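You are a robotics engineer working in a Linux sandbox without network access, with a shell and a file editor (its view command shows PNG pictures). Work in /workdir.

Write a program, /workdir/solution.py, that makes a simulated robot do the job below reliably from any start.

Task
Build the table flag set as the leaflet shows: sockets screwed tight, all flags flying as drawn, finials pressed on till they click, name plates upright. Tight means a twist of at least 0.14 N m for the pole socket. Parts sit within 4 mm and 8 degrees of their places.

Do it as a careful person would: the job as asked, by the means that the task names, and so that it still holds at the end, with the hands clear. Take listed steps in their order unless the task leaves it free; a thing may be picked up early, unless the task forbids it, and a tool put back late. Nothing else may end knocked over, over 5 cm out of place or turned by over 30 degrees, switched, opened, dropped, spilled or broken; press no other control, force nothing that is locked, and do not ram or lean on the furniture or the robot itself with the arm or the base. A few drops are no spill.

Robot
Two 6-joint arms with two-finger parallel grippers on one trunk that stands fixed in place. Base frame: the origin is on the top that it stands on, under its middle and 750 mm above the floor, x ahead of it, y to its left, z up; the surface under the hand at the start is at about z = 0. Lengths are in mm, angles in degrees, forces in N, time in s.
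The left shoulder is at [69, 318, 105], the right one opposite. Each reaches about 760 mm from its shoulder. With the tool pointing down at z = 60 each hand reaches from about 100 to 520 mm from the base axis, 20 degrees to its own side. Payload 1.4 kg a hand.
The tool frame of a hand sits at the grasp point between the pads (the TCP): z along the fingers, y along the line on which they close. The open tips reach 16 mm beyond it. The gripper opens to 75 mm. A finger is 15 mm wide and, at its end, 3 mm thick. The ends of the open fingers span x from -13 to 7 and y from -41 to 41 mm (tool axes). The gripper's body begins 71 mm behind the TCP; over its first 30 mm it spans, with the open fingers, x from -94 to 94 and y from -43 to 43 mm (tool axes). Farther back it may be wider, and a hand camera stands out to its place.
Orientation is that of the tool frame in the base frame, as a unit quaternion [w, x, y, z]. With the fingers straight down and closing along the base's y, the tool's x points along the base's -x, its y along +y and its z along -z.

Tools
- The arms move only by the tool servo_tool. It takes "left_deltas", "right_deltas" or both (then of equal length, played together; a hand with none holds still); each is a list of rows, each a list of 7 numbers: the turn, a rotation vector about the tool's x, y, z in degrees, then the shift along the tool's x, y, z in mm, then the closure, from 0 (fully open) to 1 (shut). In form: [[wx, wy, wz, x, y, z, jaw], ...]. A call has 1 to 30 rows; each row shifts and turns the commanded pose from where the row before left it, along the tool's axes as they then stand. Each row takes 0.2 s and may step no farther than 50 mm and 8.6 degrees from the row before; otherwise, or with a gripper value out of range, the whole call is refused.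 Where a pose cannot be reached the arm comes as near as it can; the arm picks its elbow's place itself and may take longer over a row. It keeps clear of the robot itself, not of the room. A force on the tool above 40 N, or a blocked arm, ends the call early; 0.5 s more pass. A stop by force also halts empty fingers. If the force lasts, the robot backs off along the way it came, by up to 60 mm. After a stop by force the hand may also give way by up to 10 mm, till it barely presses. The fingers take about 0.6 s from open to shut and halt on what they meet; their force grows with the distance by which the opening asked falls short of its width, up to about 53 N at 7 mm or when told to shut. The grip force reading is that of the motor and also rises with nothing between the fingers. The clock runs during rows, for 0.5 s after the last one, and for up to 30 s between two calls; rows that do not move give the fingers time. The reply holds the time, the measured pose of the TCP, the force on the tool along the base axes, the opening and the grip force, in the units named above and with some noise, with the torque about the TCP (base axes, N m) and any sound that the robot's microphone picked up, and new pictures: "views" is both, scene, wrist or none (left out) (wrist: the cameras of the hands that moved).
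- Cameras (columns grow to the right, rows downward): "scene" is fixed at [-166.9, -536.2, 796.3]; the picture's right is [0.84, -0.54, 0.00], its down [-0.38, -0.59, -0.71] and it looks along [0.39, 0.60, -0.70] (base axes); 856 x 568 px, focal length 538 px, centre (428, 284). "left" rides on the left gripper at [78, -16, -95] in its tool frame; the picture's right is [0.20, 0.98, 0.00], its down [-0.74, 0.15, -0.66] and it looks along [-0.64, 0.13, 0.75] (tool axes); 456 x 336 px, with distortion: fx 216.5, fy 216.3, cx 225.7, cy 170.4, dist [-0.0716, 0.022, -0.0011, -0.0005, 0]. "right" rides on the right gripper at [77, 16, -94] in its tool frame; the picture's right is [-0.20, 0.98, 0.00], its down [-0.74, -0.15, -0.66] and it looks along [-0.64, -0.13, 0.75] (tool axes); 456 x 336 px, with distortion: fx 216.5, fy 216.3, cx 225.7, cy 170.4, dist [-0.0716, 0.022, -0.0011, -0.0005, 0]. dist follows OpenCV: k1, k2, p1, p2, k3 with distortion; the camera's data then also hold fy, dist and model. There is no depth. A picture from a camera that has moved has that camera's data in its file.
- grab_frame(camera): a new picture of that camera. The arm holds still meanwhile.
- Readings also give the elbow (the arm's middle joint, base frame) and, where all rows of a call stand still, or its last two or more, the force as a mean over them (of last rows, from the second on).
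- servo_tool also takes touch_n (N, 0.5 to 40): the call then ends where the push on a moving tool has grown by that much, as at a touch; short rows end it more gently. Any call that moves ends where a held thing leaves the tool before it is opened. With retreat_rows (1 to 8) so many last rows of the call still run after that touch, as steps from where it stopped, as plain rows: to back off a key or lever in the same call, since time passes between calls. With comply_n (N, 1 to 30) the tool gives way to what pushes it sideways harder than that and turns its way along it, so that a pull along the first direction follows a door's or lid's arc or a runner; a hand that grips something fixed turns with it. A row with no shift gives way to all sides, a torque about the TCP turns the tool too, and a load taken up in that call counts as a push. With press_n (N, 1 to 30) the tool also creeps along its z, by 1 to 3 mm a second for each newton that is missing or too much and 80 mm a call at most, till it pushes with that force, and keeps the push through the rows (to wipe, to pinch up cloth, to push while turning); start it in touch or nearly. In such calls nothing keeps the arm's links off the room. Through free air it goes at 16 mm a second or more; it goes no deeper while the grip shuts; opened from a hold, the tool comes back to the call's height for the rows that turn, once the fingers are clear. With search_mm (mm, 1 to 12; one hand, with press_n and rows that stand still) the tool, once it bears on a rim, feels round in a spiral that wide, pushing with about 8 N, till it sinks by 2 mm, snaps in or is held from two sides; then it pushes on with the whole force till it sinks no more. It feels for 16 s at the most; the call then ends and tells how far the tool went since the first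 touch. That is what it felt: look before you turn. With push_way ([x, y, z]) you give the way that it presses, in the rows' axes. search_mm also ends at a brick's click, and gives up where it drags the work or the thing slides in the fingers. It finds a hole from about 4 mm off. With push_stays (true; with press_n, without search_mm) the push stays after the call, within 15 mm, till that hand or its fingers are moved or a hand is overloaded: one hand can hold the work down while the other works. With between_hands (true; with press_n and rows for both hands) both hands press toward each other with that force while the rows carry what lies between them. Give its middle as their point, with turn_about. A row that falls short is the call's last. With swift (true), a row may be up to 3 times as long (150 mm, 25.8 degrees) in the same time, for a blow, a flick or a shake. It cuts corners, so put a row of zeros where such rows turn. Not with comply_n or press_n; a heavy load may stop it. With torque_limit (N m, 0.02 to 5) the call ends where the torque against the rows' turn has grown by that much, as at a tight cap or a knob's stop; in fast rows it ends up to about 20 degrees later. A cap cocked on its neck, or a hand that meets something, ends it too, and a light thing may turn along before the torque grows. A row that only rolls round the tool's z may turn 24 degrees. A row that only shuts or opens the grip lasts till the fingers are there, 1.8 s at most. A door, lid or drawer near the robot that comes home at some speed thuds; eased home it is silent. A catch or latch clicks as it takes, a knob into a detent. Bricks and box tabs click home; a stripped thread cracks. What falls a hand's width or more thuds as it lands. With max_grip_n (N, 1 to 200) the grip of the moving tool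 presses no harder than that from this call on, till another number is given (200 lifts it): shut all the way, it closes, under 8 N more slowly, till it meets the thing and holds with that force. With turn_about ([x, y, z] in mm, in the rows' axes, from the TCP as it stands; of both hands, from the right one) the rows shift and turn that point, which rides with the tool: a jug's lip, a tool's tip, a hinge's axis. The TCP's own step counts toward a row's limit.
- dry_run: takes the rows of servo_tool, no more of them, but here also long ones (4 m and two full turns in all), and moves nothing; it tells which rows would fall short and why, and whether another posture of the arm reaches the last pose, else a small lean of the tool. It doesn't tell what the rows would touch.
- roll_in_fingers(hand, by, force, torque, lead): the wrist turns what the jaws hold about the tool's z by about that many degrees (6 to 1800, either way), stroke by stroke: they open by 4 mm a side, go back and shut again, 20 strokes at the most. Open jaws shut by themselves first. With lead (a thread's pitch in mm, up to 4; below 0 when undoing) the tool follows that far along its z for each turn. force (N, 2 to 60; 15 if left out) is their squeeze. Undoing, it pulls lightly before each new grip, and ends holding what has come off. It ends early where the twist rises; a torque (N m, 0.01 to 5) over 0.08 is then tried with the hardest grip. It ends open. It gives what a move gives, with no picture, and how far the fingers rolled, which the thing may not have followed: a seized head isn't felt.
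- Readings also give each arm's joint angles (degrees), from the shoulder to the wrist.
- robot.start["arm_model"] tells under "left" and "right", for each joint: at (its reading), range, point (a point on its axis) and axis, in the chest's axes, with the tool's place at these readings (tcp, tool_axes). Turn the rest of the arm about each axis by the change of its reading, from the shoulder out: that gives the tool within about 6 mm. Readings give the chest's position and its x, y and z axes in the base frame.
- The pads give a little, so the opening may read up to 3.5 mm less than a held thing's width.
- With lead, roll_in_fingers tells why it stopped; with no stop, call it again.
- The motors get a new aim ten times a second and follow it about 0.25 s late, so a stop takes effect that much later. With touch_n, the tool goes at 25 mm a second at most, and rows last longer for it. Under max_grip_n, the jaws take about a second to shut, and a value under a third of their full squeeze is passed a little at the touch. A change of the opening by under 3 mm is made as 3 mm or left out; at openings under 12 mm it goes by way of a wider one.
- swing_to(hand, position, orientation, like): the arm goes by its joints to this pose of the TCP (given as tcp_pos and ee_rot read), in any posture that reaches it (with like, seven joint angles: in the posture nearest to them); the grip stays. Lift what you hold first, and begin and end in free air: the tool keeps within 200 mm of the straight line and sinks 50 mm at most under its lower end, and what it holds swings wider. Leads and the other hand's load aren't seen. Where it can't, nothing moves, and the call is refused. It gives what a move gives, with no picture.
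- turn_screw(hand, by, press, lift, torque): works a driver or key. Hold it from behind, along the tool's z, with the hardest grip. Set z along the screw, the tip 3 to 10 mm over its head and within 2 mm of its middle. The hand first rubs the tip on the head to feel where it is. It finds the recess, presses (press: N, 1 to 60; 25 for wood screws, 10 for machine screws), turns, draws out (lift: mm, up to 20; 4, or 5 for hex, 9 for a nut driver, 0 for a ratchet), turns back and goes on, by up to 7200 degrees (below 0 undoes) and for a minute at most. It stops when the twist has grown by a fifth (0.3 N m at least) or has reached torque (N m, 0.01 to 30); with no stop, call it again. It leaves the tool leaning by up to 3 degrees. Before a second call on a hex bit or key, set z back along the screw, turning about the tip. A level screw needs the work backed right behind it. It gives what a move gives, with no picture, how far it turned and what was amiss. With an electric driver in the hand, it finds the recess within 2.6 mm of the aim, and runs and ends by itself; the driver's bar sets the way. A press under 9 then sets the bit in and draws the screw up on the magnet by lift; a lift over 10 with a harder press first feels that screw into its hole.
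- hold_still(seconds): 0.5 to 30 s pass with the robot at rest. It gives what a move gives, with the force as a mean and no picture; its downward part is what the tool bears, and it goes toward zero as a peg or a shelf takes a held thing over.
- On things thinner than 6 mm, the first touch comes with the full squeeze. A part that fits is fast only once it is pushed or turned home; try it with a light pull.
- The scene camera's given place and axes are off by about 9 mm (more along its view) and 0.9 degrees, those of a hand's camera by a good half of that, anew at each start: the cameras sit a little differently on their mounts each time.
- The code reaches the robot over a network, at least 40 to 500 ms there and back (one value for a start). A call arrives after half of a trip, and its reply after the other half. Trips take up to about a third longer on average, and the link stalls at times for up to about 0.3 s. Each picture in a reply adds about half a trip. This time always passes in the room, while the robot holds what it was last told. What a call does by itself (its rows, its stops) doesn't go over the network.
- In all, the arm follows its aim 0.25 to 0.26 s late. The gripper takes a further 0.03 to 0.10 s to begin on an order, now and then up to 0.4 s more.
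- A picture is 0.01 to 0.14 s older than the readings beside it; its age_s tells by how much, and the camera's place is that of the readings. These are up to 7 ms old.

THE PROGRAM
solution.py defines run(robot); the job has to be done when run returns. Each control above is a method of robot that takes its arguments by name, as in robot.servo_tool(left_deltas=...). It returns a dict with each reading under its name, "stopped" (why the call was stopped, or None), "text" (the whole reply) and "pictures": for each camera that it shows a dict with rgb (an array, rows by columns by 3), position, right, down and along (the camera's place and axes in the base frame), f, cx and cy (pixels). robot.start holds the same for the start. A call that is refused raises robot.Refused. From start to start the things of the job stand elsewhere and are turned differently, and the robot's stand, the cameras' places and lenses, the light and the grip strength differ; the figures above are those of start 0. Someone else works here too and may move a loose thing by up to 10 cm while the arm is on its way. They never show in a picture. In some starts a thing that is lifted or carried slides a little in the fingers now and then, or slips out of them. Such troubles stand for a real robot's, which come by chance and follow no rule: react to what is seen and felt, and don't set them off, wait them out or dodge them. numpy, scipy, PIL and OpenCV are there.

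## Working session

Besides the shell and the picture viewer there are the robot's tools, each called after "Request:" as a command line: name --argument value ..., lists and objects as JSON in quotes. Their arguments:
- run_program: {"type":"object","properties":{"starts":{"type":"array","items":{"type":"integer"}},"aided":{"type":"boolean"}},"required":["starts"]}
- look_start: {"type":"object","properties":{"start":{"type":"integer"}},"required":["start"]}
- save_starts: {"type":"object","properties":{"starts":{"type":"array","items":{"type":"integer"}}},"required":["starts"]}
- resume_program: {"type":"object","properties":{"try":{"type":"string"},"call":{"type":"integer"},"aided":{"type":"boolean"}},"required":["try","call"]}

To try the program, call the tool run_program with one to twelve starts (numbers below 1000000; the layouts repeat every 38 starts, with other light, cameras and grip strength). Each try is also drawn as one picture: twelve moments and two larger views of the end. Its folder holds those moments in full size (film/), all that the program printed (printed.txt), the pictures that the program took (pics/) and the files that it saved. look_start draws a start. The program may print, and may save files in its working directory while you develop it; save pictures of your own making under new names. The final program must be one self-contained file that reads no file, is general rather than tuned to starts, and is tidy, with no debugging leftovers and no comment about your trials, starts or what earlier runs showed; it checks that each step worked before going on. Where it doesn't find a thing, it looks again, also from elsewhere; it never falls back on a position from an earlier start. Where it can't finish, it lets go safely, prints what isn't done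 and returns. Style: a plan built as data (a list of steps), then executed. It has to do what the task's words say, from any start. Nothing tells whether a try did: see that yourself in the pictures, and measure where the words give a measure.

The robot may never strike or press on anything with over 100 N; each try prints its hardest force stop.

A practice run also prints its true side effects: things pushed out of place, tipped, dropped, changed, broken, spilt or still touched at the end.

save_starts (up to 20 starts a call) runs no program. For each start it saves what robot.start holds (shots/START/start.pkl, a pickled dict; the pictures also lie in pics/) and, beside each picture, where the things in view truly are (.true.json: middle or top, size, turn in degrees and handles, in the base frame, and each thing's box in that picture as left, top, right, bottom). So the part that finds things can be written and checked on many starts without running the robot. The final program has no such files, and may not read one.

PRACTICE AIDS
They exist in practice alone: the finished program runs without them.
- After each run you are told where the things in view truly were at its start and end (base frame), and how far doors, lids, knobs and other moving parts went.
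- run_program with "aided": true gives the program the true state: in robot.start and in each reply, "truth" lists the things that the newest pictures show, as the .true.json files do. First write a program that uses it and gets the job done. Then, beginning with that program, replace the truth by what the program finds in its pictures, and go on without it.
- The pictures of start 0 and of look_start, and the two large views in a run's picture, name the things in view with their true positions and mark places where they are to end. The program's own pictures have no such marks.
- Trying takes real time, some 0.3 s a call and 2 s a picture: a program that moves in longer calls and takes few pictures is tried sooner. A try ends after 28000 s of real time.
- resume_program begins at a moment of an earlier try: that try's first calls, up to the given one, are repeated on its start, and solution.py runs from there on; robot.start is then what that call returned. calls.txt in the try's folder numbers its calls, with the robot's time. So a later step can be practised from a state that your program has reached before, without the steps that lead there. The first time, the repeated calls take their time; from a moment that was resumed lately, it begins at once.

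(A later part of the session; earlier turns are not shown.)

View /workdir/v/a.png

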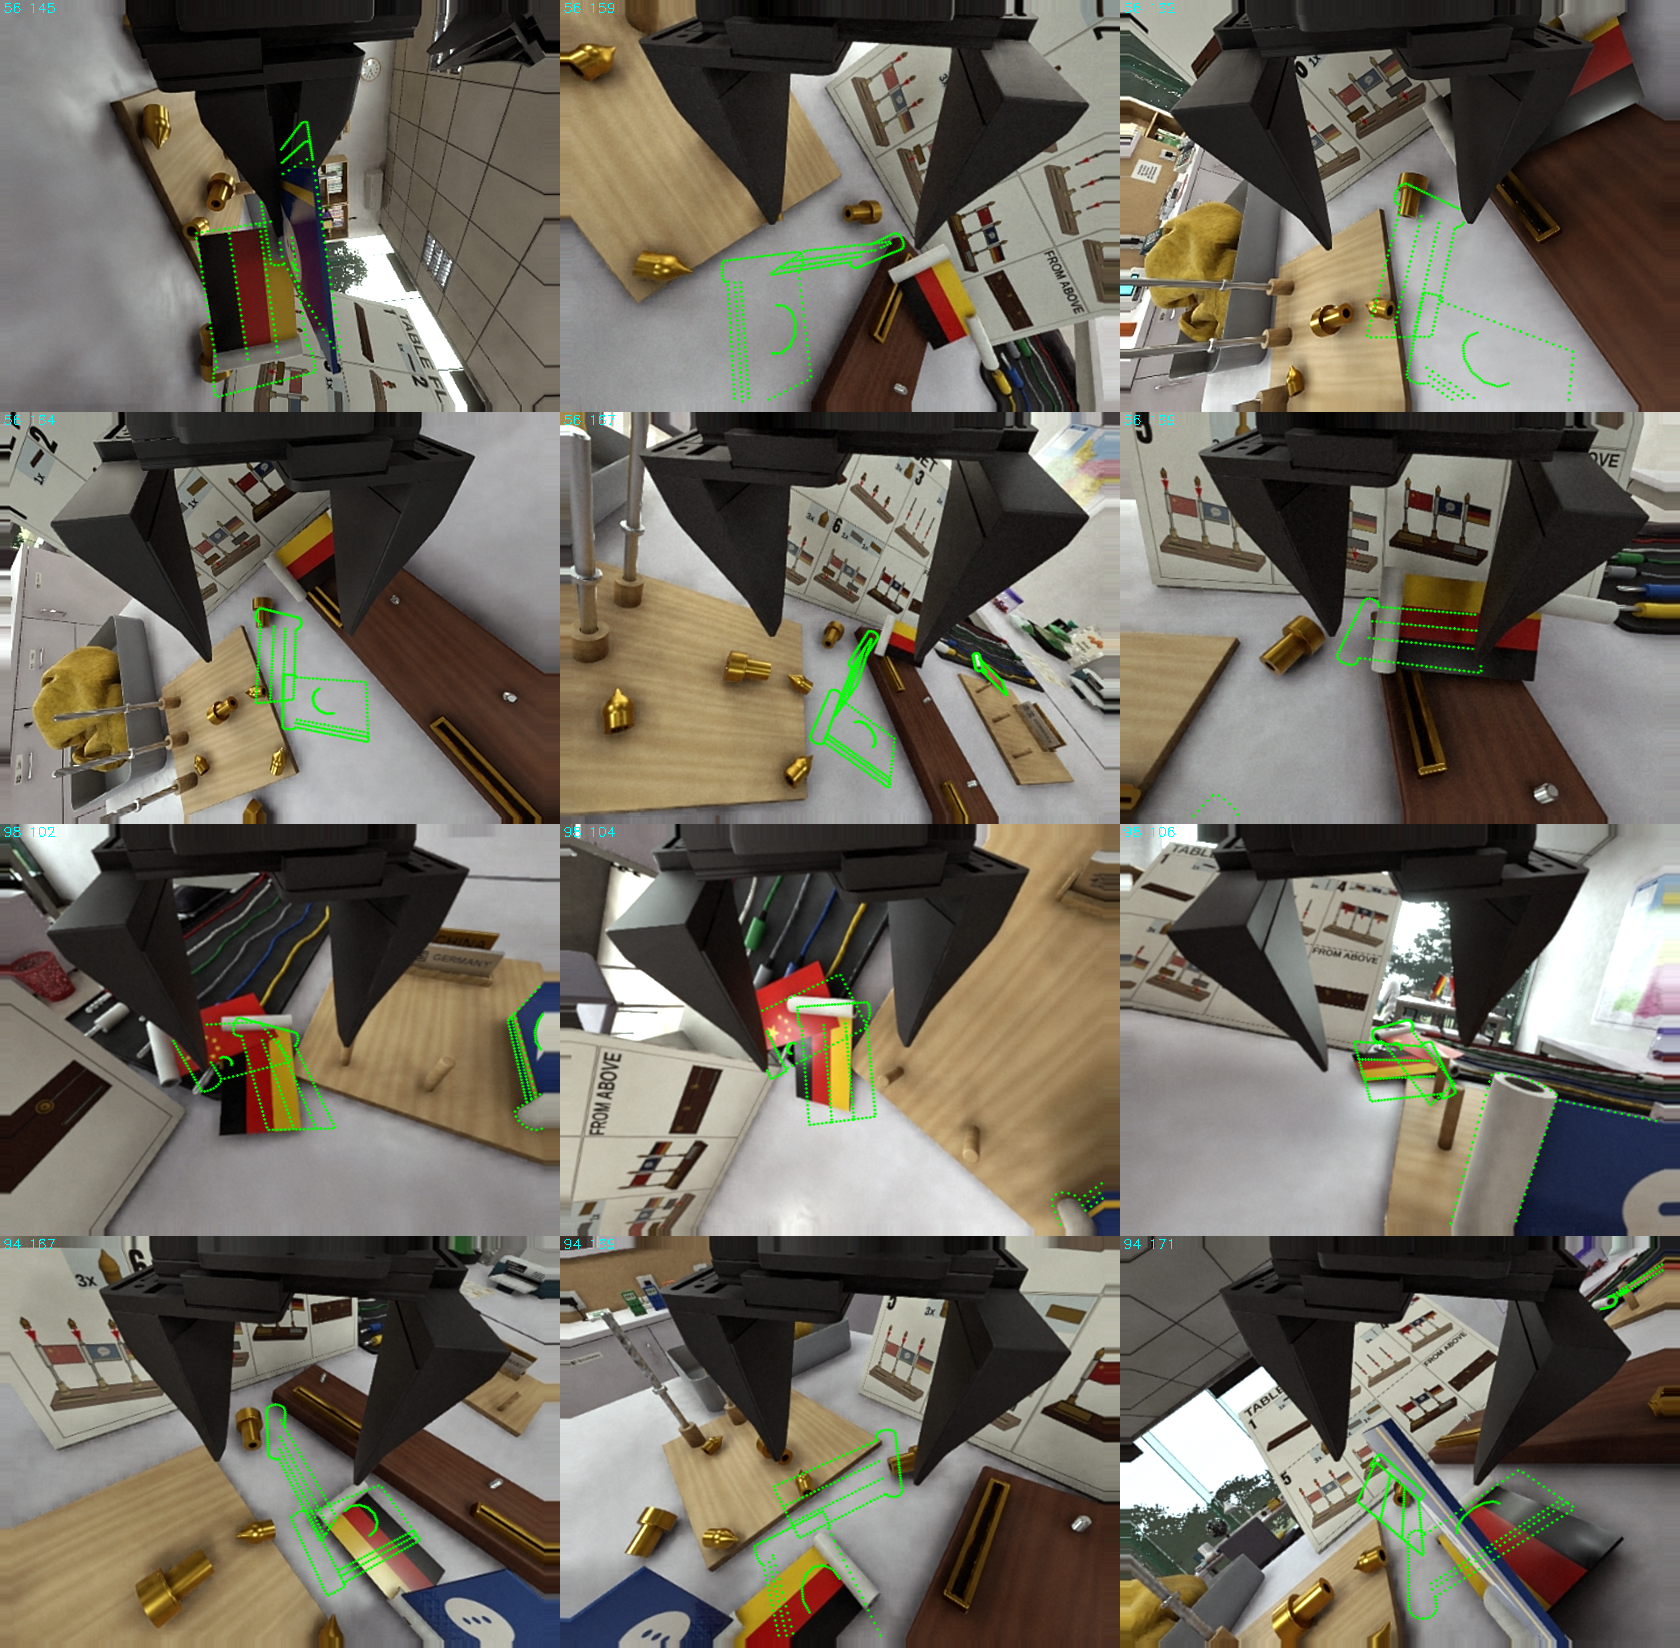

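```bash
cd /workdir && sed -n 1,60p src/p_flags.py; sed -n 1,75p src/j_moves.py; grep -n "class Thing" -A32 src/b_shapes.py; sed -n 185,215p src/h_search.py
```

```text
# ---------------------------------------------------------------- flags

SLEEVE_GRIPS = Grips(FLAGS[0], 14.6, 28, 20, lambda x, height, tilt, depth: ((height - 30) / 20) ** 2 + ((abs(tilt) - 65) / 50) ** 2 + ((depth - 6) / 7) ** 2,
                     [0], (22, 36, 48), ROUND, both_ways(range(30, 151, 10)), (4, 9), rolls=True)
PINCH_GRIPS = Grips(FLAGS[0], 14.6, 22, 20, lambda x, height, tilt, depth: 8 / np.maximum(overhang(tilt, depth), 0.1) + ((height - 30) / 20) ** 2 + ((abs(tilt) - 90) / 16) ** 2,
                    [0], (18, 30, 42), both_ways([*range(52, 73, 4), *range(108, 129, 4)]), both_ways(range(70, 111, 10)), np.arange(11.5, 16, 0.7), press=2.5, rolls=True)
CLOTH_GRIPS = Grips(FLAGS[0], 1.2, 18, 20, lambda x, height, tilt, depth: 1 + ((x - 30) / 35) ** 2 + ((abs(tilt) - 55) / 60) ** 2,
                    (25, 50, 78), (14, 30, 46), (0, 180), np.arange(-170, 171, 10), (8,))
FLAG_END_GRIPS = Grips(FLAGS[0], 60, 72, 15, lambda x, height, tilt, depth: 2 + ((depth - 8) / 7) ** 2,
                       [0], [0], (0, 180), np.arange(-180, 180, 7.5), (6, 9.5, 12), shift(z=30) @ turn(X, 90))
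FLAG_GRIPS = (SLEEVE_GRIPS, PINCH_GRIPS, CLOTH_GRIPS, FLAG_END_GRIPS)
FLAG_RESTS = tuple((lying, (0, -10, 10)) for lying in FLAGS[0].rests[1:])
CLOTH_TOP = COLLAR_TOP + 58


def free_swing(cell, flag, k):
    """The angles from the base's x, to either side, at which a flag can hang on its pole and still be swung home."""
    angles = np.arange(0, 360, 10)
    balls = moved_balls(seat(cell, STUDS[k], COLLAR_TOP) @ turn(Z, angles), flag.kind.balls)
    free = gap_to_things(balls, cell.others(flag, cell.mounted[POLE, k])) > 2
    return np.r_[0, angles[1:][np.cumprod(free[1:]) > 0], -angles[1:][np.cumprod(free[:0:-1]) > 0]]


def flag_errand(cell, flag, k):
    yaws = np.unique(wrap(free_swing(cell, flag, k)))
    goals = seat(cell, STUDS[k], COLLAR_TOP) @ turn(Z, yaws)
    cloths = [obstacle("cloth", other.kind.solids[1:], other.pose) for other in cell.all(*FLAGS) if other in cell.mounted.values()]
    gaps = gap_to_things(moved_balls(goals, flag.kind.balls[flag.kind.balls[:, X] > 10]), cloths)
    goal_costs = (yaws != 0) * (1 + np.abs(yaws) / 70 + 8 * ramp(gaps, 16, 3))

    def move(arm, grips, grasps, costs):
        return None if grips is FLAG_END_GRIPS else cheapest_move(cell, arm, flag, grips, grasps, costs, goals, goal_costs, POLE_TOP - COLLAR_TOP + 17)

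    return Errand(flag, FLAG_GRIPS, 40, move, FLAG_RESTS)


def covered(cell, flag):
    """Whether another loose flag lies on this one."""
    others = [other for other in cell.loose(*FLAGS) if other is not flag]
    rising = moved_balls(shift(z=np.array([10, 20, 30])) @ flag.pose, flag.kind.balls)
    return not cell.holder(flag) and gap_to_things(rising, others).min() < -0.5


def hang_flag(cell, k):
    flag = cell.all(FLAGS[k])[0]
    if covered(cell, flag) and not cell.troubles:
        raise Trouble(f"the {flag.kind.name} lies under another")
    if (FLAGS[k - 1], k - 1) in cell.mounted:
        fly_flag(cell, k - 1, 25, 65)  # the end of its cloth leaves no room for a finger
    move = fetch(cell, FLAGS[k], flag_errand, k)
    arm = move.arm
    print("    flag yaw", heading(inverse(cell.base.pose) @ move.goal), arm.grips.width, arm.grips.opening)
    Insertion(cell, move, Thing(BARE_TOP, seat(cell, STUDS[k], POLE_TOP)), POLE_TOP - COLLAR_TOP, (1.3, 1.3), 10).run()
    lower(arm, seat(cell, STUDS[k], COLLAR_TOP), POLE_TOP - COLLAR_TOP, 20, max_grip_n=4)
    let_go(arm)
    flag.pose, cell.mounted[flag.kind, k] = seat(cell, STUDS[k], COLLAR_TOP) @ turn(Z, heading(inverse(cell.base.pose) @ flag.pose)), flag
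    withdraw(arm)



# ---------------------------------------------------------------- choosing how to hold and move a part

APPROACH = 40.0  # the straight last stretch to a grip, along the fingers
NEEDED = 4.0  # the least room for the hand at its work; the fingertips may come nearer


class Grips:
    """The ways to hold a kind of part: the tool's poses in the part's frame, and what each costs.

    In the given frame, the pads meet the part at (x, 0, height), depth beyond the TCP, and the tool leans by tilt
    from z toward a heading. The fingers are sent press farther, till they touch what the part lies on; a part that
    rolls may turn round its z as they shut."""

    def __init__(self, kind, width, opening, force, cost, xs, heights, headings, tilts, depths, frame=np.eye(4), press=0.0, rolls=False):
        self.kind, self.width, self.opening, self.force, self.press, self.rolls = kind, width, opening, force, press, rolls
        x, height, tilt, depth = grid(xs, heights, tilts, depths)
        self.tools, self.costs, free = np.zeros((0, 4, 4)), np.zeros(0), None
        for towards in headings:
            tools = frame @ shift(x, 0, height) @ turn(Z, towards) @ turn(Y, 180 - tilt) @ shift(0.3 * (TIP - depth), 0, -depth)
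            if free is None or abs(kind.size[X] - kind.size[Y]) > 1:
                free = self.fitting(tools)
            self.tools = np.concatenate([self.tools, tools[free]])
            self.costs = np.concatenate([self.costs, (cost(x, height, tilt, depth) + np.zeros(len(x)))[free]])

    def fitting(self, tools):
        """At which of the tool poses nothing but the pads meets the part."""
        part, free = Thing(self.kind, np.eye(4)), np.ones(len(tools), bool)
        for gap, back in ((self.width, 0), (self.opening, 0), (self.opening, 12), (self.opening, 30)):
            balls = moved_balls(tools[free] @ shift(z=-back), gripper_balls(1, gap))
            room = part.distance(balls[..., :3].reshape(-1, 3)).reshape(balls.shape[:2]) - balls[..., 3]
            free[free] = (room.min(1) > -0.45) & (room[:, 2 * len(FINGER_BALLS):].min(1) > 5)
        return free

    def priced(self, costs):
        """The same grips at other costs."""
        grips = copy.copy(self)
        grips.costs = costs
        return grips


def both_ways(angles):
    return np.outer((1, -1), angles).ravel()


def overhang(tilt, depth):
    """How far a fingertip reaches past the middle of a rod that crosses the pad at that tilt and depth."""
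    return (TIP - depth) * np.abs(np.sin(np.radians(tilt))) + 5.7 * np.abs(np.cos(np.radians(tilt)))


@dataclass
class Move:
    cost: float
    arm: Arm
    grips: Grips
    grasp: np.ndarray
    goal: np.ndarray
    resting: np.ndarray = None  # how the thing will lie, if the goal is only a stop on the table


def work_hand(arm, opening):
    """The gripper's balls as it opens for a grip, shrunk toward the tips by what these may come nearer."""
    balls = gripper_balls(arm.side, opening)
    balls[:, 3] -= np.interp(balls[:, 2], (-30, 5), (0, NEEDED - 0.3))
    return balls


def reach_costs(arm, tools, rise):
    """What it costs to come near the joints' limits at these tool poses, on the way in and above them."""
    postures = arm.solve(np.array([tools, tools @ shift(z=-APPROACH), shift(z=rise) @ tools]))
    leeway, elbow = arm.leeway(postures).min(0), np.nan_to_num(postures[..., 2]).min(0)
    return np.where((leeway > 2.5) & (elbow > 37), 2 * ramp(leeway, 16, 2) ** 2 + 5 * ramp(elbow, 70, 37) ** 2, np.inf)


80:class Thing:
81-    kind: Kind
82-    pose: np.ndarray
83-    score: float = 0.0
84-    support: float = 0.0
85-    tries: int = 0  # how often a hand has set out for it
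86-    missed: tuple = ()  # the tool poses at which a grip on it has failed
87-    failed: tuple = ()  # those at which it did not get into its seat
88-    has_lain: bool = False  # a pole's ends look alike, so after a fall it may be taken upside down
89-
90-    def pieces(self):
91-        return [(solid, self.pose) for solid in self.kind.solids]
92-
93-    def merit(self):
94-        """How likely this pose is among others of the same thing, by the pictures and by the ways in which it can rest."""
95-        return self.score + np.nan_to_num(self.support) - 0.25 * ramp(np.abs(lean(self.kind.rests) - lean(self.pose)).min(), 8, 25)
96-
97-    def bounds(self):
98-        corners = carry(self.pose, self.kind.corners)
99-        return corners.min(0), corners.max(0)
100-
101-    def at(self, *point):
102-        return carry(self.pose, [point])[0]
103-
104-    def middle(self):
105-        return self.at(*self.kind.middle)
106-
107-    def distance(self, points):
108-        local = carry(inverse(self.pose), points)
109-        return np.min([solid.distance(local) for solid in self.kind.solids], 0)
110-
111-
112-def obstacle(name, solids, at=np.eye(4)):
                found.append((fitted(along @ shift(*-kind.middle), near), near))
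    for best, near in sorted(found, key=lambda choice: -choice[0].score)[:1]:
        slides = shift(*np.outer(np.arange(-36, 37, 4), kind.size == kind.size.max()).T)
        best = max((fitted(best.pose @ slide, near) for slide in slides), key=lambda thing: thing.score)
        return [right_way_round(best, near, others)] * (best.score > 0.5)
    return []


def search(kind, views, low, high, others, count=1):
    """Things of a kind that the views show between two corners of the table, the likeliest first; the others are known."""
    if not kind.colours:
        return search_by_edges(kind, views, low, high, others)
    reach = kind.size.max()
    views = [view.without([other for other in others if other.kind in SHOWY]) for view in views]
    heights, found = carry(kind.rests, [kind.middle])[:, 0, 2] + BOARD_TOP / 2, []
    heights = (heights.min(), heights.max()) if np.ptp(heights) > 10 else (heights.mean(),)
    for groups, most in (([views], 2 * count + 2), ([[view] for view in views[-8:]], 1)):  # what is thin or half hidden may show in one view only
        seeds = []
        for group, height, colour in itertools.product(groups, heights, kind.colours[:1 + (kind is FLAGS[2])]):
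            known = [thing for thing in found if thing.score > SURE] + [other for other in others if other.kind is LEADS or other.kind.name == "mast"]
            for spot in colour_spots([view.without(known) for view in group], colour, height, 0.6 * reach, low, high)[:most]:
                near = best_views(views, spot, 0.3 * reach, 6 if reach < 50 else 9)
                if len(near) > 1:
                    seeds.append((*rough_poses(kind, spot, near), near))
        for score, poses, near in sorted(seeds, key=lambda seed: -seed[0])[:2 * count + 1]:
            if score > 0 and all(thing.score < 0.6 or thing.distance(carry(poses[0], [kind.middle]))[0] > 4 for thing in found):
                best = max((fit_thing(kind, start, near, others) for start in match_colours(kind, poses, near)), key=Thing.merit)
                if kind in FLAGS:
                    near = best_views(views, best.middle(), 0.3 * reach, 9, best.pose[:3, Y]) or near
                    best = fit_thing(kind, best.pose, near, others)
                found.append(right_way_round(best, near, others))
```

```bash
cd /workdir && sed -n 286,300p src/l_handling.py; python - <<'EOF'
from tt import *
for run,lo,hi in (('046_start56',86,175),('046_start94',137,180),('046_start98',84,104)):
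    print(run)
    for n in ('german t','office t','chinese t'): track(run,n,lo,hi)
EOF
python lc.py 046_start56 146 158 | cut -c1-200;  python lc.py 046_start98 91 99 | cut -c1-200; grep -n "move: " runs/046_start60/out.txt | head -8
```

```text
    arm.line_up(shift(z=5) @ tool, -UP, 1.5, 2)
    arm.glide(tool, 3)
    print("    set down miss", offset(arm.tool, tool))
    thing = arm.held
    let_go(arm)
    thing.pose = move.resting
    withdraw(arm)


# ---------------------------------------------------------------- pushing with a fingertip

POKES = np.array([turn(Z, towards) @ turn(Y, 180 - tilt) @ turn(Z, roll)
                  for towards in range(0, 360, 20) for tilt in (10, 20, 30, 42, 55) for roll in range(0, 360, 30)])
POKE_RISE, SHOVE = 25.0, 45.0

046_start56
86 (349, -251, 72, -89, 2); 88 (349, 84, 230, -69, 27); 90 (349, 85, 230, -69, 27); 92 (349, 85, 230, -69, 26); 103 (349, 86, 230, -69, 26); 105 (271, -14, 240, -60, 13); 121 (272, -14, 240, -60, 13); 131 (269, -11, 237, -59, 13); 140 (217, -1, 244, -57, 10); 145 (372, 134, 61, 161, 167); 154 (428, 30, 51, -93, 137); 172 (436, 41, 52, -101, 143); 175 (436, 40, 53, -102, 143); 

86 (472, -322, 13, -127, 88); 
046_start94
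137 (250, 7, 212, -31, 39); 146 (172, 11, 215, -30, 32); 153 (369, 151, 59, 175, 168); 162 (286, 113, 8, 180, 90); 

137 (472, -322, 13, -127, 88); 
046_start98
84 (387, -253, 14, 141, 90); 97 (387, -253, 51, 138, 89); 99 (469, -179, 13, 118, 84); 

84 (437, -245, 16, -107, 90); 97 (438, -247, 50, -110, 83); 99 (518, -191, 23, -129, 98); 
146 servo r 4 [288 138  86] [ 83  41 108 -41 157 -78] w 0.8 F [-1  1  2] stops so far: 1
147 servo r 9 [288 140  80] [ 83  42 108 -43 157 -78] w 0.8 F [ 0 -4  4] stops so far: 1
148 servo r 9 [288 142  79] [ 83  43 107 -43 157 -78] w 0.8 F [-2 -4  5] stops so far: 1
149 servo r 4 [289 142  78] [ 83  43 107 -45 157 -78] w 0.8 F [-2 -4  4] stops so far: 1
150 servo r 2 [289 142  74] [ 83  44 107 -45 157 -78] w 31.6 F [-1 -4  3] stops so far: 1
151 servo r 7 [250 131  76] [ 88  41 111 -40 161 -73] w 31.6 F [ 2  4 -3] stops so far: 1
151 dry_r r 20 every row is in reach
152 servo r 20 [ 440 -305   73] [ 18  10 119  26 121 -66] w 31.6 F [ 4  2 -1] stops so far: 1
153 servo r 2 [ 440 -305   72] [ 18  10 119  26 121 -66] w 75.1 F [ 2  2 -1] stops so far: 1
154 servo r 1 views=wrist [ 440 -305   72] [ 18  10 119  26 121 -66] w 75.1 F [ 3  2 -1] stops so far: 1
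154 dry_r r 15 every row is in reach
155 servo r 15 [ 473 -370   64] [ -8  34  74  73  78 -93] w 75.1 F [-7  2 -2] stops so far: 1
156 servo r 1 views=wrist [ 473 -370   64] [ -8  34  74  73  78 -93] w 75.1 F [-4  1 -1] stops so far: 1
156 dry_r r 20 every row is in reach
157 servo r 20 [ 282 -429  345] [-29 -25  85  66  91  -1] w 75.1 F [2 1 1] stops so far: 1
157 dry_r l 13 every row is in reach
158 servo l 13 [333 170 115] [  0  -2 121  44  50  39] w 74.8 F [-1  0  2] stops so far: 1
91 servo r 4 [ 453 -194   43] [ 23  36  76  64 118  39] w 21.7 F [4 2 3] 
92 servo r 9 [ 453 -198   30] [ 22  36  79  61 118  38] w 21.7 F [4 4 2] 
93 servo r 9 [ 455 -197   35] [ 22  36  78  62 118  38] w 21.7 F [2 2 1] 
94 servo r 5 [ 456 -202   25] [ 22  37  80  60 118  38] w 21.7 F [1 1 4] 
95 servo r 2 max_grip_n=20 [ 457 -202   26] [ 22  37  80  59 118  37] w 14.8 F [1 2 4] 
96 servo r 7 [ 458 -203   64] [ 21  36  73  68 118  37] w 13.3 F [-2 -1 -4] 
97 servo r 1 views=wrist [ 458 -203   64] [ 21  36  73  68 118  37] w 13.3 F [ 0  1 -3] 
97 dry_r r 24 every row is in reach
98 servo r 24 [ 509 -159  172] [ 20  20  75  52 107  50] w 0.0 F [-1  0 -1] stopped in row 8 (right hand): the held thing left the tool; the commanded pose is now the measured one
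99 servo r 1 views=wrist [ 509 -159  172] [ 20  20  75  52 107  50] w 0.0 F [0 0 0] 
10:    move: right cost 5.9 w 14.6 grasp at [-4.98 12.33 23.29] tilt 70 goal [0. 0. 0.] lean 0
18:    move: right cost 0.0 w 14.6 grasp at [-6.78 14.73 26.24] tilt 62 goal [0. 0. 0.] lean 0
52:    move: right cost 11.7 w 14.6 grasp at [-4.33 13.32 15.1 ] tilt 100 goal [0. 0. 0.] lean 0
58:    move: right cost 0.0 w 14.6 grasp at [-5.35 15.86 10.99] tilt 95 goal [0. 0. 0.] lean 0
98:    move: right cost 3.9 w 17.3 grasp at [-7.88  2.11 39.52] tilt 45 goal [381.08  74.61  21.9 ] lean 0
105:    move: right cost 0.1 w 17.3 grasp at [-8.    2.43 37.74] tilt 44 goal [381.08  74.61  21.9 ] lean 0
133:    move: left cost 15.2 w 27 grasp at [-11.51  -3.08  10.9 ] tilt 68 goal [150.    60.     5.61] lean 22
140:    move: left cost 10.6 w 27 grasp at [-10.87  -3.05   8.9 ] tilt 68 goal [150.   60.    6.9] lean 28
```

```bash
cd /workdir && grep -A4 -h " w 60 " runs/04[0-6]_start*/out.txt | grep -v "confirmed\|board seen\|^--" | cut -c1-150 | head -30; grep -c " w 60 " runs/04[0-6]_start*/out.txt | grep -v ":0"; grep -n "FLAG_GRIPS\[" src_04*/p_*.py | cut -c1-200; cat t130.py
```

```text
    move: right cost 19.3 w 60 grasp at [-2.67 11.75 30.  ] tilt 90 goal [130.72 -50.7   16.86] lean 90
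      line up 0.7 0.91190913947293 [-0.06 -0.14  0.22 -0.16  0.1  -0.05] 83
    pick miss [-0.75 -1.11 -0.89  0.06  0.21  0.2 ]
    move: right cost 14.5 w 60 grasp at [-4.2  11.22 29.66] tilt 90 goal [140.   -59.82  16.86] lean 90
    in hand: width 60.0 support 0.64 n 181 [-0.01  0.32 -0.2   0.19 -0.01 -0.17] [0.33 0.15 0.33 0.17 0.17 0.3 ]
      line up 0.7 1.3182305487547454 [-0.07 -0.07 -0.13  0.   -0.05 -0.07] 132
    set down miss [-0.94 -1.99 -0.73 -0.42  0.05 -0.02]
    office flag scores 0.82 0.87 (known 0.82 0.87), 3.3 mm from where it was, lean 90
    move: right cost 18.2 w 60 grasp at [-1.11 12.   30.  ] tilt 90 goal [ 120.   -139.82   16.86] lean 90
      line up 0.5 0.6533899782767938 [ 0.16 -0.24 -0.09  0.09  0.07  0.25] 187
    pick miss [-0.71 -0.9  -1.63 -0.32  0.29 -0.11]
    move: right cost 14.1 w 60 grasp at [-3.08 11.39 29.45] tilt 90 goal [ 110.72 -130.7    16.86] lean 90
    in hand: width 60.0 support 0.88 n 158 [-0.09  0.   -0.15  0.06 -0.16  0.26] [0.45 0.15 0.27 0.16 0.26 0.45]
      line up 0.7 0.48519231373892163 [-0.1  -0.16  0.1  -0.13 -0.02 -0.05] 28
    set down miss [-0.59 -0.69 -0.36 -0.33  0.11 -0.  ]
    office flag scores 0.64 0.78 (known 0.64 0.78), 4.1 mm from where it was, lean 90
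    move: right cost 18.2 w 60 grasp at [ 0.47 12.04 30.  ] tilt 90 goal [130.18  30.    16.86] lean 90
      line up 0.4 1.33914083974393 [-0.24  0.11 -0.69  0.42  0.09 -0.05] 231
    pick miss [-2.77  0.33 -0.11 -0.07  0.32  0.13]
    in hand: width 59.8 support 0.83 n 99 [-0.01  0.12 -0.48  0.79  0.22  0.16] [0.4  0.14 0.08 0.17 0.6  0.41]
    move: right cost 13.9 w 60 grasp at [-1.12 11.33 30.17] tilt 89 goal [130.18  30.    16.86] lean 90
    in hand: width 59.8 support 0.76 n 99 [-0.36 -0.07 -0.22  0.54  2.1  -0.13] [0.39 0.13 0.11 0.23 0.54 0.35]
      line up 0.7 0.9557154814365467 [-0.07 -0.15  0.08 -0.17  0.01 -0.01] 51
    set down miss [ 0.44  0.33 -1.07 -0.14  0.09 -0.07]
    Chinese flag scores 0.83 0.78 (known 0.83 0.78), 3.3 mm from where it was, lean 90
    move: right cost 25.5 w 60 grasp at [ 5.62 10.66 30.  ] tilt 90 goal [130.52 -54.11  16.86] lean 90
      line up 0.7 0.7118180196132822 [ 0.05 -0.06 -0.03  0.02  0.01  0.28] 103
    pick miss [-1.6  -0.71  0.92 -0.09  0.17  0.08]
    move: right cost 18.6 w 60 grasp at [ 8.62 12.13 30.56] tilt 91 goal [296.07 -70.52  16.86] lean 90
    in hand: width 60.3 support 0.60 n 206 [ 0.92  0.51 -0.66  0.17 -1.78 -1.7 ] [0.11 0.12 0.07 0.17 0.16 0.21]
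runs/040_start69/out.txt:2
runs/040_start70/out.txt:2
runs/040_start75/out.txt:2
runs/040_start77/out.txt:2
runs/041_start69/out.txt:2
runs/041_start75/out.txt:2
runs/041_start78/out.txt:2
runs/043_start68/out.txt:2
runs/043_start86/out.txt:2
runs/043_start90/out.txt:2
runs/043_start91/out.txt:2
runs/043_start92/out.txt:2
runs/044_start69/out.txt:2
runs/044_start86/out.txt:2
runs/044_start88/out.txt:2
runs/044_start95/out.txt:2
runs/044_start97/out.txt:2
runs/046_start69/out.txt:4
src_040/p_flags.py:66:    first = easiest(cell, [Errand(flag, FLAG_GRIPS[:3], 40, any_grip) for flag in knot])
src_041/p_flags.py:111:    first = easiest(cell, [Errand(flag, FLAG_GRIPS[:3], 40, grip_against(way_out(flag, stuck_to(flag, knot)[0]))) for flag in knot])
src_042/p_flags.py:110:    first = easiest(cell, [Errand(flag, FLAG_GRIPS[:3], 40, grip_against(way_out(flag, stuck_to(flag, knot)[0]))) for flag in knot])
src_043/p_flags.py:111:    first = easiest(cell, [Errand(flag, FLAG_GRIPS[:3], 40, grip_against(way_out(flag, stuck_to(flag, knot)[0]))) for flag in knot])
src_044/p_flags.py:111:    first = easiest(cell, [Errand(flag, FLAG_GRIPS[:3], 40, grip_against(way_out(flag, stuck_to(flag, knot)[0]))) for flag in knot])
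src_046/p_knots.py:91:    first = easiest(cell, [Errand(flag, FLAG_GRIPS[:3], 40, any_grip) for flag in knot])
from t119 import *
for run,ck in (('044_start56',63),('044_start60',69),('044_start74',121)):
    go(run,ck,untangle_flags,show=('move','TROU','tug','meet','offered','set down','not '))
```

```bash
cd /workdir && cat > t142.py <<'EOF'
from vv import *
import off
from tt import truth_at
for run,ck,calls in (('046_start56',141,(159,162,164,167,169,172,175)),('046_start94',147,(167,169,171,173,176,178,181)),('046_start98',99,(102,104,106,108,110))):
    cell=off.load(run,ck); views=[vload(run,c) for c in calls]
    knot=[f for f in cell.all(*FLAGS) if f.kind is not FLAGS[0 if run[-2:]!='98' else 1]]
    for n in (4,len(calls)):
        cell.things=cell.others(*cell.all(*[f.kind for f in knot])); 
        spot=np.mean([t.middle() for t in views[0].things if t.kind in [f.kind for f in knot]],0)
        for _ in knot:
            rest=[k for k in FLAGS if not cell.all(k)]
            cell.things+=sorted((f for k in rest for f in search(k,views[:n],spot-250,spot+250,cell.others())),key=lambda f:f.score)[-1:]
        print(run,n,[(f.kind.name,f.middle().round(),round(float(lean(f.pose))),round(f.score,2),round(f.support,2)) for f in cell.all(*[f.kind for f in knot])])
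    print({(t['name'],tuple(t['centre']),t['tilt']) for c in calls for t in truth_at(run,c) if 'flag' in t['name'] and 'tilt' in t and 'table' in t['name']})
EOF
time python t142.py
```

```text
046_start56 4 [('German flag', array([453.,  45.,  -1.]), 92, 0.43, 0.54)]
046_start56 7 [('German flag', array([437.,  49.,   5.]), 89, 0.41, 0.39), ('office flag', array([450., -10.,   8.]), 86, 0.27, 0.32)]
{('german table flag', (436.0, 41.0, 52.0), 143), ('chinese table flag', (472.0, -322.0, 13.0), 88), ('german table flag', (428.0, 30.0, 51.0), 137), ('german table flag', (436.0, 40.0, 53.0), 143)}
046_start94 4 [('German flag', array([274., 112.,   7.]), 90, 0.54, 0.69), ('office flag', array([155., 187.,  13.]), 85, 0.37, 0.34)]
046_start94 7 [('office flag', array([625., 129.,  29.]), 5, 0.46, 0.47), ('German flag', array([547.,  28.,  33.]), 83, 0.34, 0.45)]
{('chinese table flag', (472.0, -322.0, 13.0), 88), ('german table flag', (286.0, 113.0, 8.0), 90)}
046_start98 4 [('German flag', array([ 462., -189.,   13.]), 84, 0.67, 0.8), ('Chinese flag', array([ 723., -211.,   16.]), 84, 0.38, 0.54)]
046_start98 5 [('German flag', array([ 462., -189.,   12.]), 84, 0.66, 0.8), ('Chinese flag', array([ 510., -201.,   22.]), 98, 0.64, 0.73)]
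{('german table flag', (469.0, -179.0, 13.0), 84), ('chinese table flag', (518.0, -191.0, 23.0), 98)}
real	0m50.614s
user	0m41.133s
sys	0m0.284s
```

```bash
cd /workdir && cat > e32.py <<'EOF'
from ed import *
sub('p_knots','''RECOIL = 100.0  # how far each hand may spring back as the flags part
''','''MOST_LEAD = 25.0  # degrees by which a joint's aim may lead it before the arm counts as blocked
RECOIL = 100.0  # how far each hand may spring back as the flags part
KNOT_GRIPS = (SLEEVE_GRIPS, PINCH_GRIPS.priced(PINCH_GRIPS.costs + 10), CLOTH_GRIPS, FLAG_END_GRIPS)
''')
sub('p_knots','*[24] * 25)','*[24] * 32)')
sub('p_knots','''    starts = {hand: hand.tool for hand in ways}
''','''    starts = {hand: hand.tool for hand in ways}
    most = min(MOST_LEAD / np.abs(hand.push_offset(hand.joints, 1, way)).max() for hand, way in ways.items())
''')
sub('p_knots','push(hand, force, shift','push(hand, min(force, most), shift')
sub('p_knots','bear(share * force)','bear(share * min(force, most))')
sub('p_knots','Errand(flag, FLAG_GRIPS[:3], 40','Errand(flag, KNOT_GRIPS, 40')
sub('p_knots','''def untangle_flags(cell):''','''def locate_flags(cell, flags):
    """Finds flags afresh. Those that were stuck to one that has moved are first looked for where it would have taken them."""
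    for k, flag in enumerate(flags):
        before, mates = flag.pose, stuck_to(flag, flags[k + 1:])
        locate(cell, flag)
        for mate in () if alike(flag.pose, before, flag.kind) else mates:
            mate.pose = twist(untwist(flag.pose @ inverse(before) @ mate.pose))


def untangle_flags(cell):''')
sub('p_knots','''        for flag in flags:
            if not any(arm.held for arm in cell.arms) and (count or cell.troubles or stuck_to(flag, flags, -3)):
                locate(cell, flag)
''','''        if not any(arm.held for arm in cell.arms):
            locate_flags(cell, [flag for flag in np.roll(flags, cell.troubles) if count or cell.troubles or stuck_to(flag, flags, -3)])
''')
between('l_handling','def look_round(','def alike(','''def look_round(cell, point, distance, count, views=(), skip=()):
    """The given views of a point and so many more, each from another side. Loose parts that seem to hide it may have moved."""
    views = list(views)
    for _ in range(count):
        try:
            views.append(cell.look_at(point, distance, skip, views))
        except Unseen:
            views.append(cell.look_at(point + 40 * UP, distance + 30, [*skip, *cell.loose(*PARTS)], views))
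    return views


''')
sub('l_handling','''        for fallen in arm.load():
            fallen.pose = shift(z=12 - fallen.middle()[Z]) @ fallen.pose
''','''        fall = min(fallen.middle()[Z] for fallen in arm.load()) - 12
        for fallen in arm.load():
            fallen.pose = shift(z=-fall) @ fallen.pose
''')
sub('l_handling','''    riders = cell.holder(thing).riders if cell.holder(thing) else {}
    corners = np.concatenate([thing.kind.corners] + [carry(at, rider.kind.corners) for rider, at in riders.items()])
''','''    corners = load_corners(cell.holder(thing)) if cell.holder(thing) else thing.kind.corners
''')
sub('l_handling','''def resting_moves(''','''def load_corners(arm):
    """The corners of all that a hand carries, in the frame of the thing that it grips."""
    return np.concatenate([carry(arm.grasp @ at, thing.kind.corners) for thing, at in arm.load().items()])


def resting_moves(''')
sub('l_handling','''    for drop, rest in (*itertools.product((0.5, 5, 12), kind.rests[:0:-1] if kind is POLE else kind.rests[::-1]), *itertools.product((2, 15, 35), hanging)):
''','''    drops, rests = (0.5, 5, 12), kind.rests[:0:-1] if kind is POLE else kind.rests[::-1]
    if arm.riders:  # things that are stuck together rest where their middle is lowest
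        turns = pose(Rotation.random(1000, cell.rng).as_matrix()) @ shift(*-load_corners(arm).mean(0))
        drops, rests = (2, 15, 28, 40), cheap_first(turns, -carry(turns, load_corners(arm))[..., Z].min(1), 6)[0]
    for drop, rest in (*itertools.product(drops, rests), *itertools.product((2, 15, 35), hanging)):
''')
EOF
cat ed.py; python e32.py; grep -n "look_round(" src/*.py | cut -c1-170; python build.py dev.py x3.py x9.py; cat t119.py; time python t130.py 2>&1 | cut -c1-170 | head -70
```

```text
def sub(f,a,b):
    p='/workdir/src/'+f+'.py'; s=open(p).read(); assert s.count(a)==1,(f,s.count(a),a); open(p,'w').write(s.replace(a,b))
def between(f,a,b,new):
    """replace from the start of a up to (not including) b"""
    p='/workdir/src/'+f+'.py'; s=open(p).read(); assert s.count(a)==1,(f,s.count(a),a); i=s.index(a); j=s.index(b,i+1) if b else len(s); open(p,'w').write(s[:i]+new+s[j:])
src/l_handling.py:5:def look_round(cell, point, distance, count, views=(), skip=()):
src/l_handling.py:45:            views = look_round(cell, spot, 150 + 0.4 * kind.size.max(), count, views, skip=[thing])
src/l_handling.py:73:        cell.views = look_round(cell, spot, 290, 2)
src/p_flags.py:68:        views = look_round(cell, carry(hung, [(35, 0, 40)])[0], 190, count, views, skip=[flag, pole], elevation=50)
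from fake import *
import io,contextlib,sys,traceback
def go(run,ck,f,*a,show=('move','flag yaw','lettering','TROU','slip')):
    cell,R=start(run,ck); o=io.StringIO(); t=time.time()
    with contextlib.redirect_stdout(o):
        try: f(cell,*a)
        except Trouble as e: print('TROUBLE',e)
        except Exception: print('TROUBLE',traceback.format_exc().replace('\n',' | '))
    print(run,ck,f'{time.time()-t:.0f}s'); [print('  ',' '.join(l.split())[:400 if 'TROU' in l else 150]) for l in o.getvalue().split('\n') if any(s in l for s in show)]
    return cell,R
if __name__=='__main__':
    go('043_start68',811,hang_flag,2); go('040_start69',744,hang_flag,1)
    go('043_start90',983,stand_plate,1,show=('move','letter','TROU','plate scores','pick miss'))
    cell,R=start('043_start88',[int(f[-8:-4]) for f in sorted(__import__('glob').glob('runs/043_start88/ck_*'))if int(f[-8:-4])>=265][0])
    arm=cell.arms[1]; sp=cell.space(arm,beside=cell.arms[0].joints); a=arm.joints; t=time.time(); cell.slip_away(arm,sp); print(a,arm.joints,sp.clearance([a,arm.joints]),time.time()-t)
044_start56 63 51s
   move: left cost 0.5 w 14.6 grasp at [-5.3 0. 35.9] tilt 50 goal [0. 0. 0.] lean 0
   move: left cost 0.0 w 14.6 grasp at [-5.3 -0.3 36.5] tilt 50 goal [0. 0. 0.] lean 0
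   meet left -4.7916422614655705 1.2 [27.3 0. 26. ]
   offered 0.08 0.70 [ 2.3 0.8 2. -0.2 0.4 1.5]
   tug way German flag [-1. 0. 0.1] -4.104530756123556
   meet right -4.284446350133678 1.2 [41. 0. 19.8]
   offered 0.81 0.80 [-0.2 0.2 -1.5 -0.7 -0. -0.1]
   tug 6 apart 41.0 | [13.5 -4.9 -1.8 -0.9 -1. -3.9] [0 0 0] 0.8 | [-15.8 24.9 -14.5 6.1 4.4 0.5] [0 0 0] 0.8
   set down miss [-0.1 -0. -0.1 -0.1 0.1 0. ]
   set down miss [ 0.8 -0.6 0.2 -0.1 -0.1 -0.1]
   the office flag is not where it was
044_start60 69 6s
   move: right cost 5.1 w 60 grasp at [ 1.1 12. 30. ] tilt 90 goal [0. 0. 0.] lean 0
   TROUBLE the fingers missed the Chinese flag and shut to 14 mm
044_start74 121 12s
   move: right cost 3.5 w 60 grasp at [ 1.1 12. 30. ] tilt 90 goal [0. 0. 0.] lean 0
   TROUBLE the fingers missed the Chinese flag and shut to 14 mm
real	1m12.197s
user	1m5.239s
sys	0m2.095s
```

```bash
cd /workdir && cat > e33.py <<'EOF'
from ed import *
sub('l_handling','views=(), skip=()):','views=(), skip=(), **options):')
sub('l_handling','cell.look_at(point, distance, skip, views))','cell.look_at(point, distance, skip, views, **options))')
sub('l_handling','[*skip, *cell.loose(*PARTS)], views))','[*skip, *cell.loose(*PARTS)], views, **options))')
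EOF
python e33.py; python build.py dev.py x3.py x9.py; grep -n "width" fake.py | cut -c1-260
```

```text
12:        s.w={a.name:a.width for a in cell.arms}; s.held={a.name:None for a in cell.arms}; s.err={a.name:np.eye(4) for a in cell.arms}; s.faces={}
22:            r.update({n+'_joint angles':[m*q[0],q[1],0,q[2],q[3],m*q[4]+90,m*q[5]],n+'_tcp_pos':links(a.stated_root,q)[6,:3,3],n+'_gripper_width':s.w[n],n+'_wrist_force':[0,0,0],n+'_wrist_torque':[0,0,0],n+"_grasp_force":20*bool(s.held[n])})
43:                    s.held[n]=(t,at); s.w[n]=a.grips.width if 0 else {POLE:7.1,SOCKET:17,FINIAL:14.5}.get(t.kind,3.5 if t.kind in PLATES else 14 if t.kind.solids[0].distance(carry(inverse(t.pose),pad))[0]<5 else .8)
```

```bash
cd /workdir && sed -i 's/3.5 if t.kind in PLATES else 14 if/3.5 if t.kind in PLATES else 60 if s.w[n]>65 else 14 if/' fake.py && cat > t143.py <<'EOF'
from t119 import *
import S
for run,ck in (('046_start98',75),('046_start112',75)):
    go(run,ck,untangle_flags,show=('move','TROU','tug','meet','offered','set down','not '))
# put a knot down from a tug grip
def boom(*a): raise Trouble('boom')
S.tug=boom
for run,ck in (('046_start56',63),('046_start98',75)):
    def f(cell):
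        try: untangle_flags(cell)
        except Trouble as e: print('TROU',e)
        for a in cell.arms:
            if a.held: put_away(cell,a); print('set down leans',[(x.kind.name,round(float(lean(x.pose))),x.middle()) for x in cell.all(*FLAGS)])
    go(run,ck,f,show=('TROU','set down'))
EOF
time python t143.py 2>&1 | cut -c1-220
```

```text
046_start98 75 67s
   move: right cost 4.8 w 60 grasp at [ 1.1 12. 30. ] tilt 90 goal [0. 0. 0.] lean 0
   move: right cost 0.0 w 60 grasp at [ 1.7 12.7 29.8] tilt 90 goal [0. 0. 0.] lean 0
   meet right -5.09584599539169 14.6 [-2.3 0. 22. ]
   offered 0.80 0.84 [-0.3 1.3 -0.4 0.3 -0.4 -0.3]
   tug way Chinese flag [-1. -0. -0.3] -3.43374167335164
   meet left -3.7774368589351077 1.2 [15.7 0. 6.9]
   offered 0.74 0.75 [ 0.6 -0.9 0.5 -0. -0.1 0. ]
   tug 6 apart 43.7 | [-6.3 0.8 12.5 -1.8 -1.3 -1.1] [0 0 0] 14 | [ 13.2 -16. -30.9 -4.5 4.5 -5.5] [0 0 0] 0.8
   set down miss [ 0.1 0.1 -0.1 -0.1 0.1 0. ]
   set down miss [ 0.1 -0.1 -0. -0. -0.1 0. ]
   the German flag is not where it was
   the German flag is not where it was
   the German flag is not where it was
   TROUBLE the German flag doesn't show clearly
046_start112 75 56s
   move: right cost 3.6 w 60 grasp at [ 1.1 12. 30. ] tilt 90 goal [0. 0. 0.] lean 0
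   move: right cost 0.0 w 60 grasp at [ 1.2 12.3 29.8] tilt 90 goal [0. 0. 0.] lean 0
   meet right -9.546597334574948 1.2 [41.3 -0. 29.8]
   offered 0.82 0.88 [ 0. 1.3 -0.2 0.2 -0.2 -0.2]
   tug way Chinese flag [ 0.5 -0. 0.9] 30.829173089778045
   meet left 33.73980821778329 1.2 [77.3 -0. 46. ]
   offered 0.86 0.87 [ 0.2 -0.5 -0.6 -0.1 -0.1 0. ]
   tug 6 apart 35.2 | [ 7.9 23.8 -8.1 3.8 -0.1 5.8] [0 0 0] 0.8 | [-13.8 0.4 7.8 1.4 -0.6 4.3] [0 0 0] 0.8
   set down miss [ 0.4 -0.5 -0.1 -0.1 -0.1 0.1]
   move: left cost 0.0 w 1.2 grasp at [41.4 -0. 28.7] tilt 75 goal [0. 0. 0.] lean 0
   meet left -6.939789120832267 1.2 [67. -0. 43.8]
   offered 0.32 0.78 [ 0.1 -0.7 1.3 -0.7 0.4 -0.3]
   tug way German flag [0.5 0. 0.9] -7.390207011949932
   meet right -7.105889898884483 1.2 [41.3 -0. 29.8]
   offered 0.73 0.86 [ 0. 0.4 -0.6 0.5 -0.5 0. ]
   tug 6 apart 21.5 | [ 1.1 -3.1 1.1 0.1 -0.2 -0.5] [0 0 0] 0.8 | [19. 11.3 -1.8 0.9 -0.9 5.1] [0 0 0] 0.8
   tug 12 apart 65.2 | [ -4. -15.6 0.5 0.3 -0.4 -1.2] [0 0 0] 0.8 | [42.9 32.2 -0.1 1.7 -2.6 9.9] [0 0 0] 0.8
   set down miss [ 0.1 0.1 -0.1 -0. 0.1 0.1]
   set down miss [ 0.5 -0.5 -0.7 -0.2 -0. 0. ]
046_start56 63 22s
   TROU boom
   set down miss [-0. -0.2 -0.1 -0.1 -0. -0. ]
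   set down leans [('Chinese flag', 87, array([ 453.7, -325.3, 12.6])), ('German flag', 16, array([399.9, -95.5, 44.2])), ('office flag', 87, array([ 331
046_start98 75 22s
   TROU boom
   set down miss [ 0.1 0.2 0. -0. 0.1 -0. ]
   set down leans [('German flag', 92, array([344.6, -71.1, 3.7])), ('Chinese flag', 69, array([ 383.4, -101. , 29.3])), ('office flag', 1, array([ 280. 
real	2m52.419s
user	2m12.823s
sys	0m5.831s
```

```bash
cd /workdir && cat build.py; grep -n "print(" src/*.py | grep -v 'print(f\?"    ' | cut -c1-170; grep -c 'print(f\?"    ' src/*.py | tr '\n' ' '; sed -n 1,30p src/a_geometry.py; which pyflakes flake8 ruff pylint; python -c "import pyflakes" 
```

```text
import sys,glob
def build(extra=(),out='solution.py'):
    s=''.join(open(f).read() for f in sorted(glob.glob('/workdir/src/*.py')))
    for f in extra: s+='\n\n'+open(f).read()
    open('/workdir/'+out,'w').write(s)
if __name__=='__main__':
    build(sys.argv[1:]); build((),'S.py')
src/i_cell.py:143:        print(f"arms calibrated on {len(points)} points, {miss:.2f} pixels off")
src/i_cell.py:210:                print(trouble)
src/k_stock.py:14:        print(trouble)
src/l_handling.py:68:        print(f"the {kind.name} is not where it was")
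src/l_handling.py:190:            print(f"the {kind.name} has slid in the fingers ({best.support:.2f})")
src/l_handling.py:216:        print(trouble)
src/o_poles.py:170:                print(trouble)
src/s_plan.py:41:        print(f"{text}: {trouble}")
src/s_plan.py:100:    print("not done: " + "; ".join(left) if left else "the flag set is built")
src/a_geometry.py:0 src/b_shapes.py:0 src/c_colours.py:0 src/d_vision.py:0 src/e_calibration.py:0 src/f_arm.py:2 src/g_planning.py:0 src/h_parts.py:0 src/h_search.py:0 src/i_cell.py:0 src/j_moves.py:0 src/k_stock.py:0 src/l_handling.py:13 src/m_fitting.py:5 src/n_sockets.py:3 src/o_poles.py:5 src/p_flags.py:3 src/p_knots.py:2 src/q_finials.py:1 src/r_plates.py:3 src/s_plan.py:0 import contextlib
import copy
import copy
import itertools
import re
from dataclasses import dataclass

import cv2
import numpy as np
from scipy import sparse
from scipy.sparse import csgraph
from scipy.spatial import ConvexHull
from scipy.spatial.transform import Rotation

cv2.setNumThreads(1)
X, Y, Z = 0, 1, 2
UP = np.array([0.0, 0.0, 1.0])


class Trouble(Exception):
    """An attempt went wrong in a way that a fresh look and another attempt may mend."""


class Unseen(Trouble):
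    """No picture shows what is looked for."""


# ---------------------------------------------------------------- poses
# Poses are 4 x 4 matrices, in mm and degrees; these helpers also take stacks of them.
which: no pyflakes in (/usr/local/sbin:/usr/local/bin:/usr/sbin:/usr/bin:/sbin:/bin)
which: no flake8 in (/usr/local/sbin:/usr/local/bin:/usr/sbin:/usr/bin:/sbin:/bin)
which: no ruff in (/usr/local/sbin:/usr/local/bin:/usr/sbin:/usr/bin:/sbin:/bin)
which: no pylint in (/usr/local/sbin:/usr/local/bin:/usr/sbin:/usr/bin:/sbin:/bin)
Traceback (most recent call last):
  File "<string>", line 1, in <module>
    import pyflakes
ModuleNotFoundError: No module named 'pyflakes'
```

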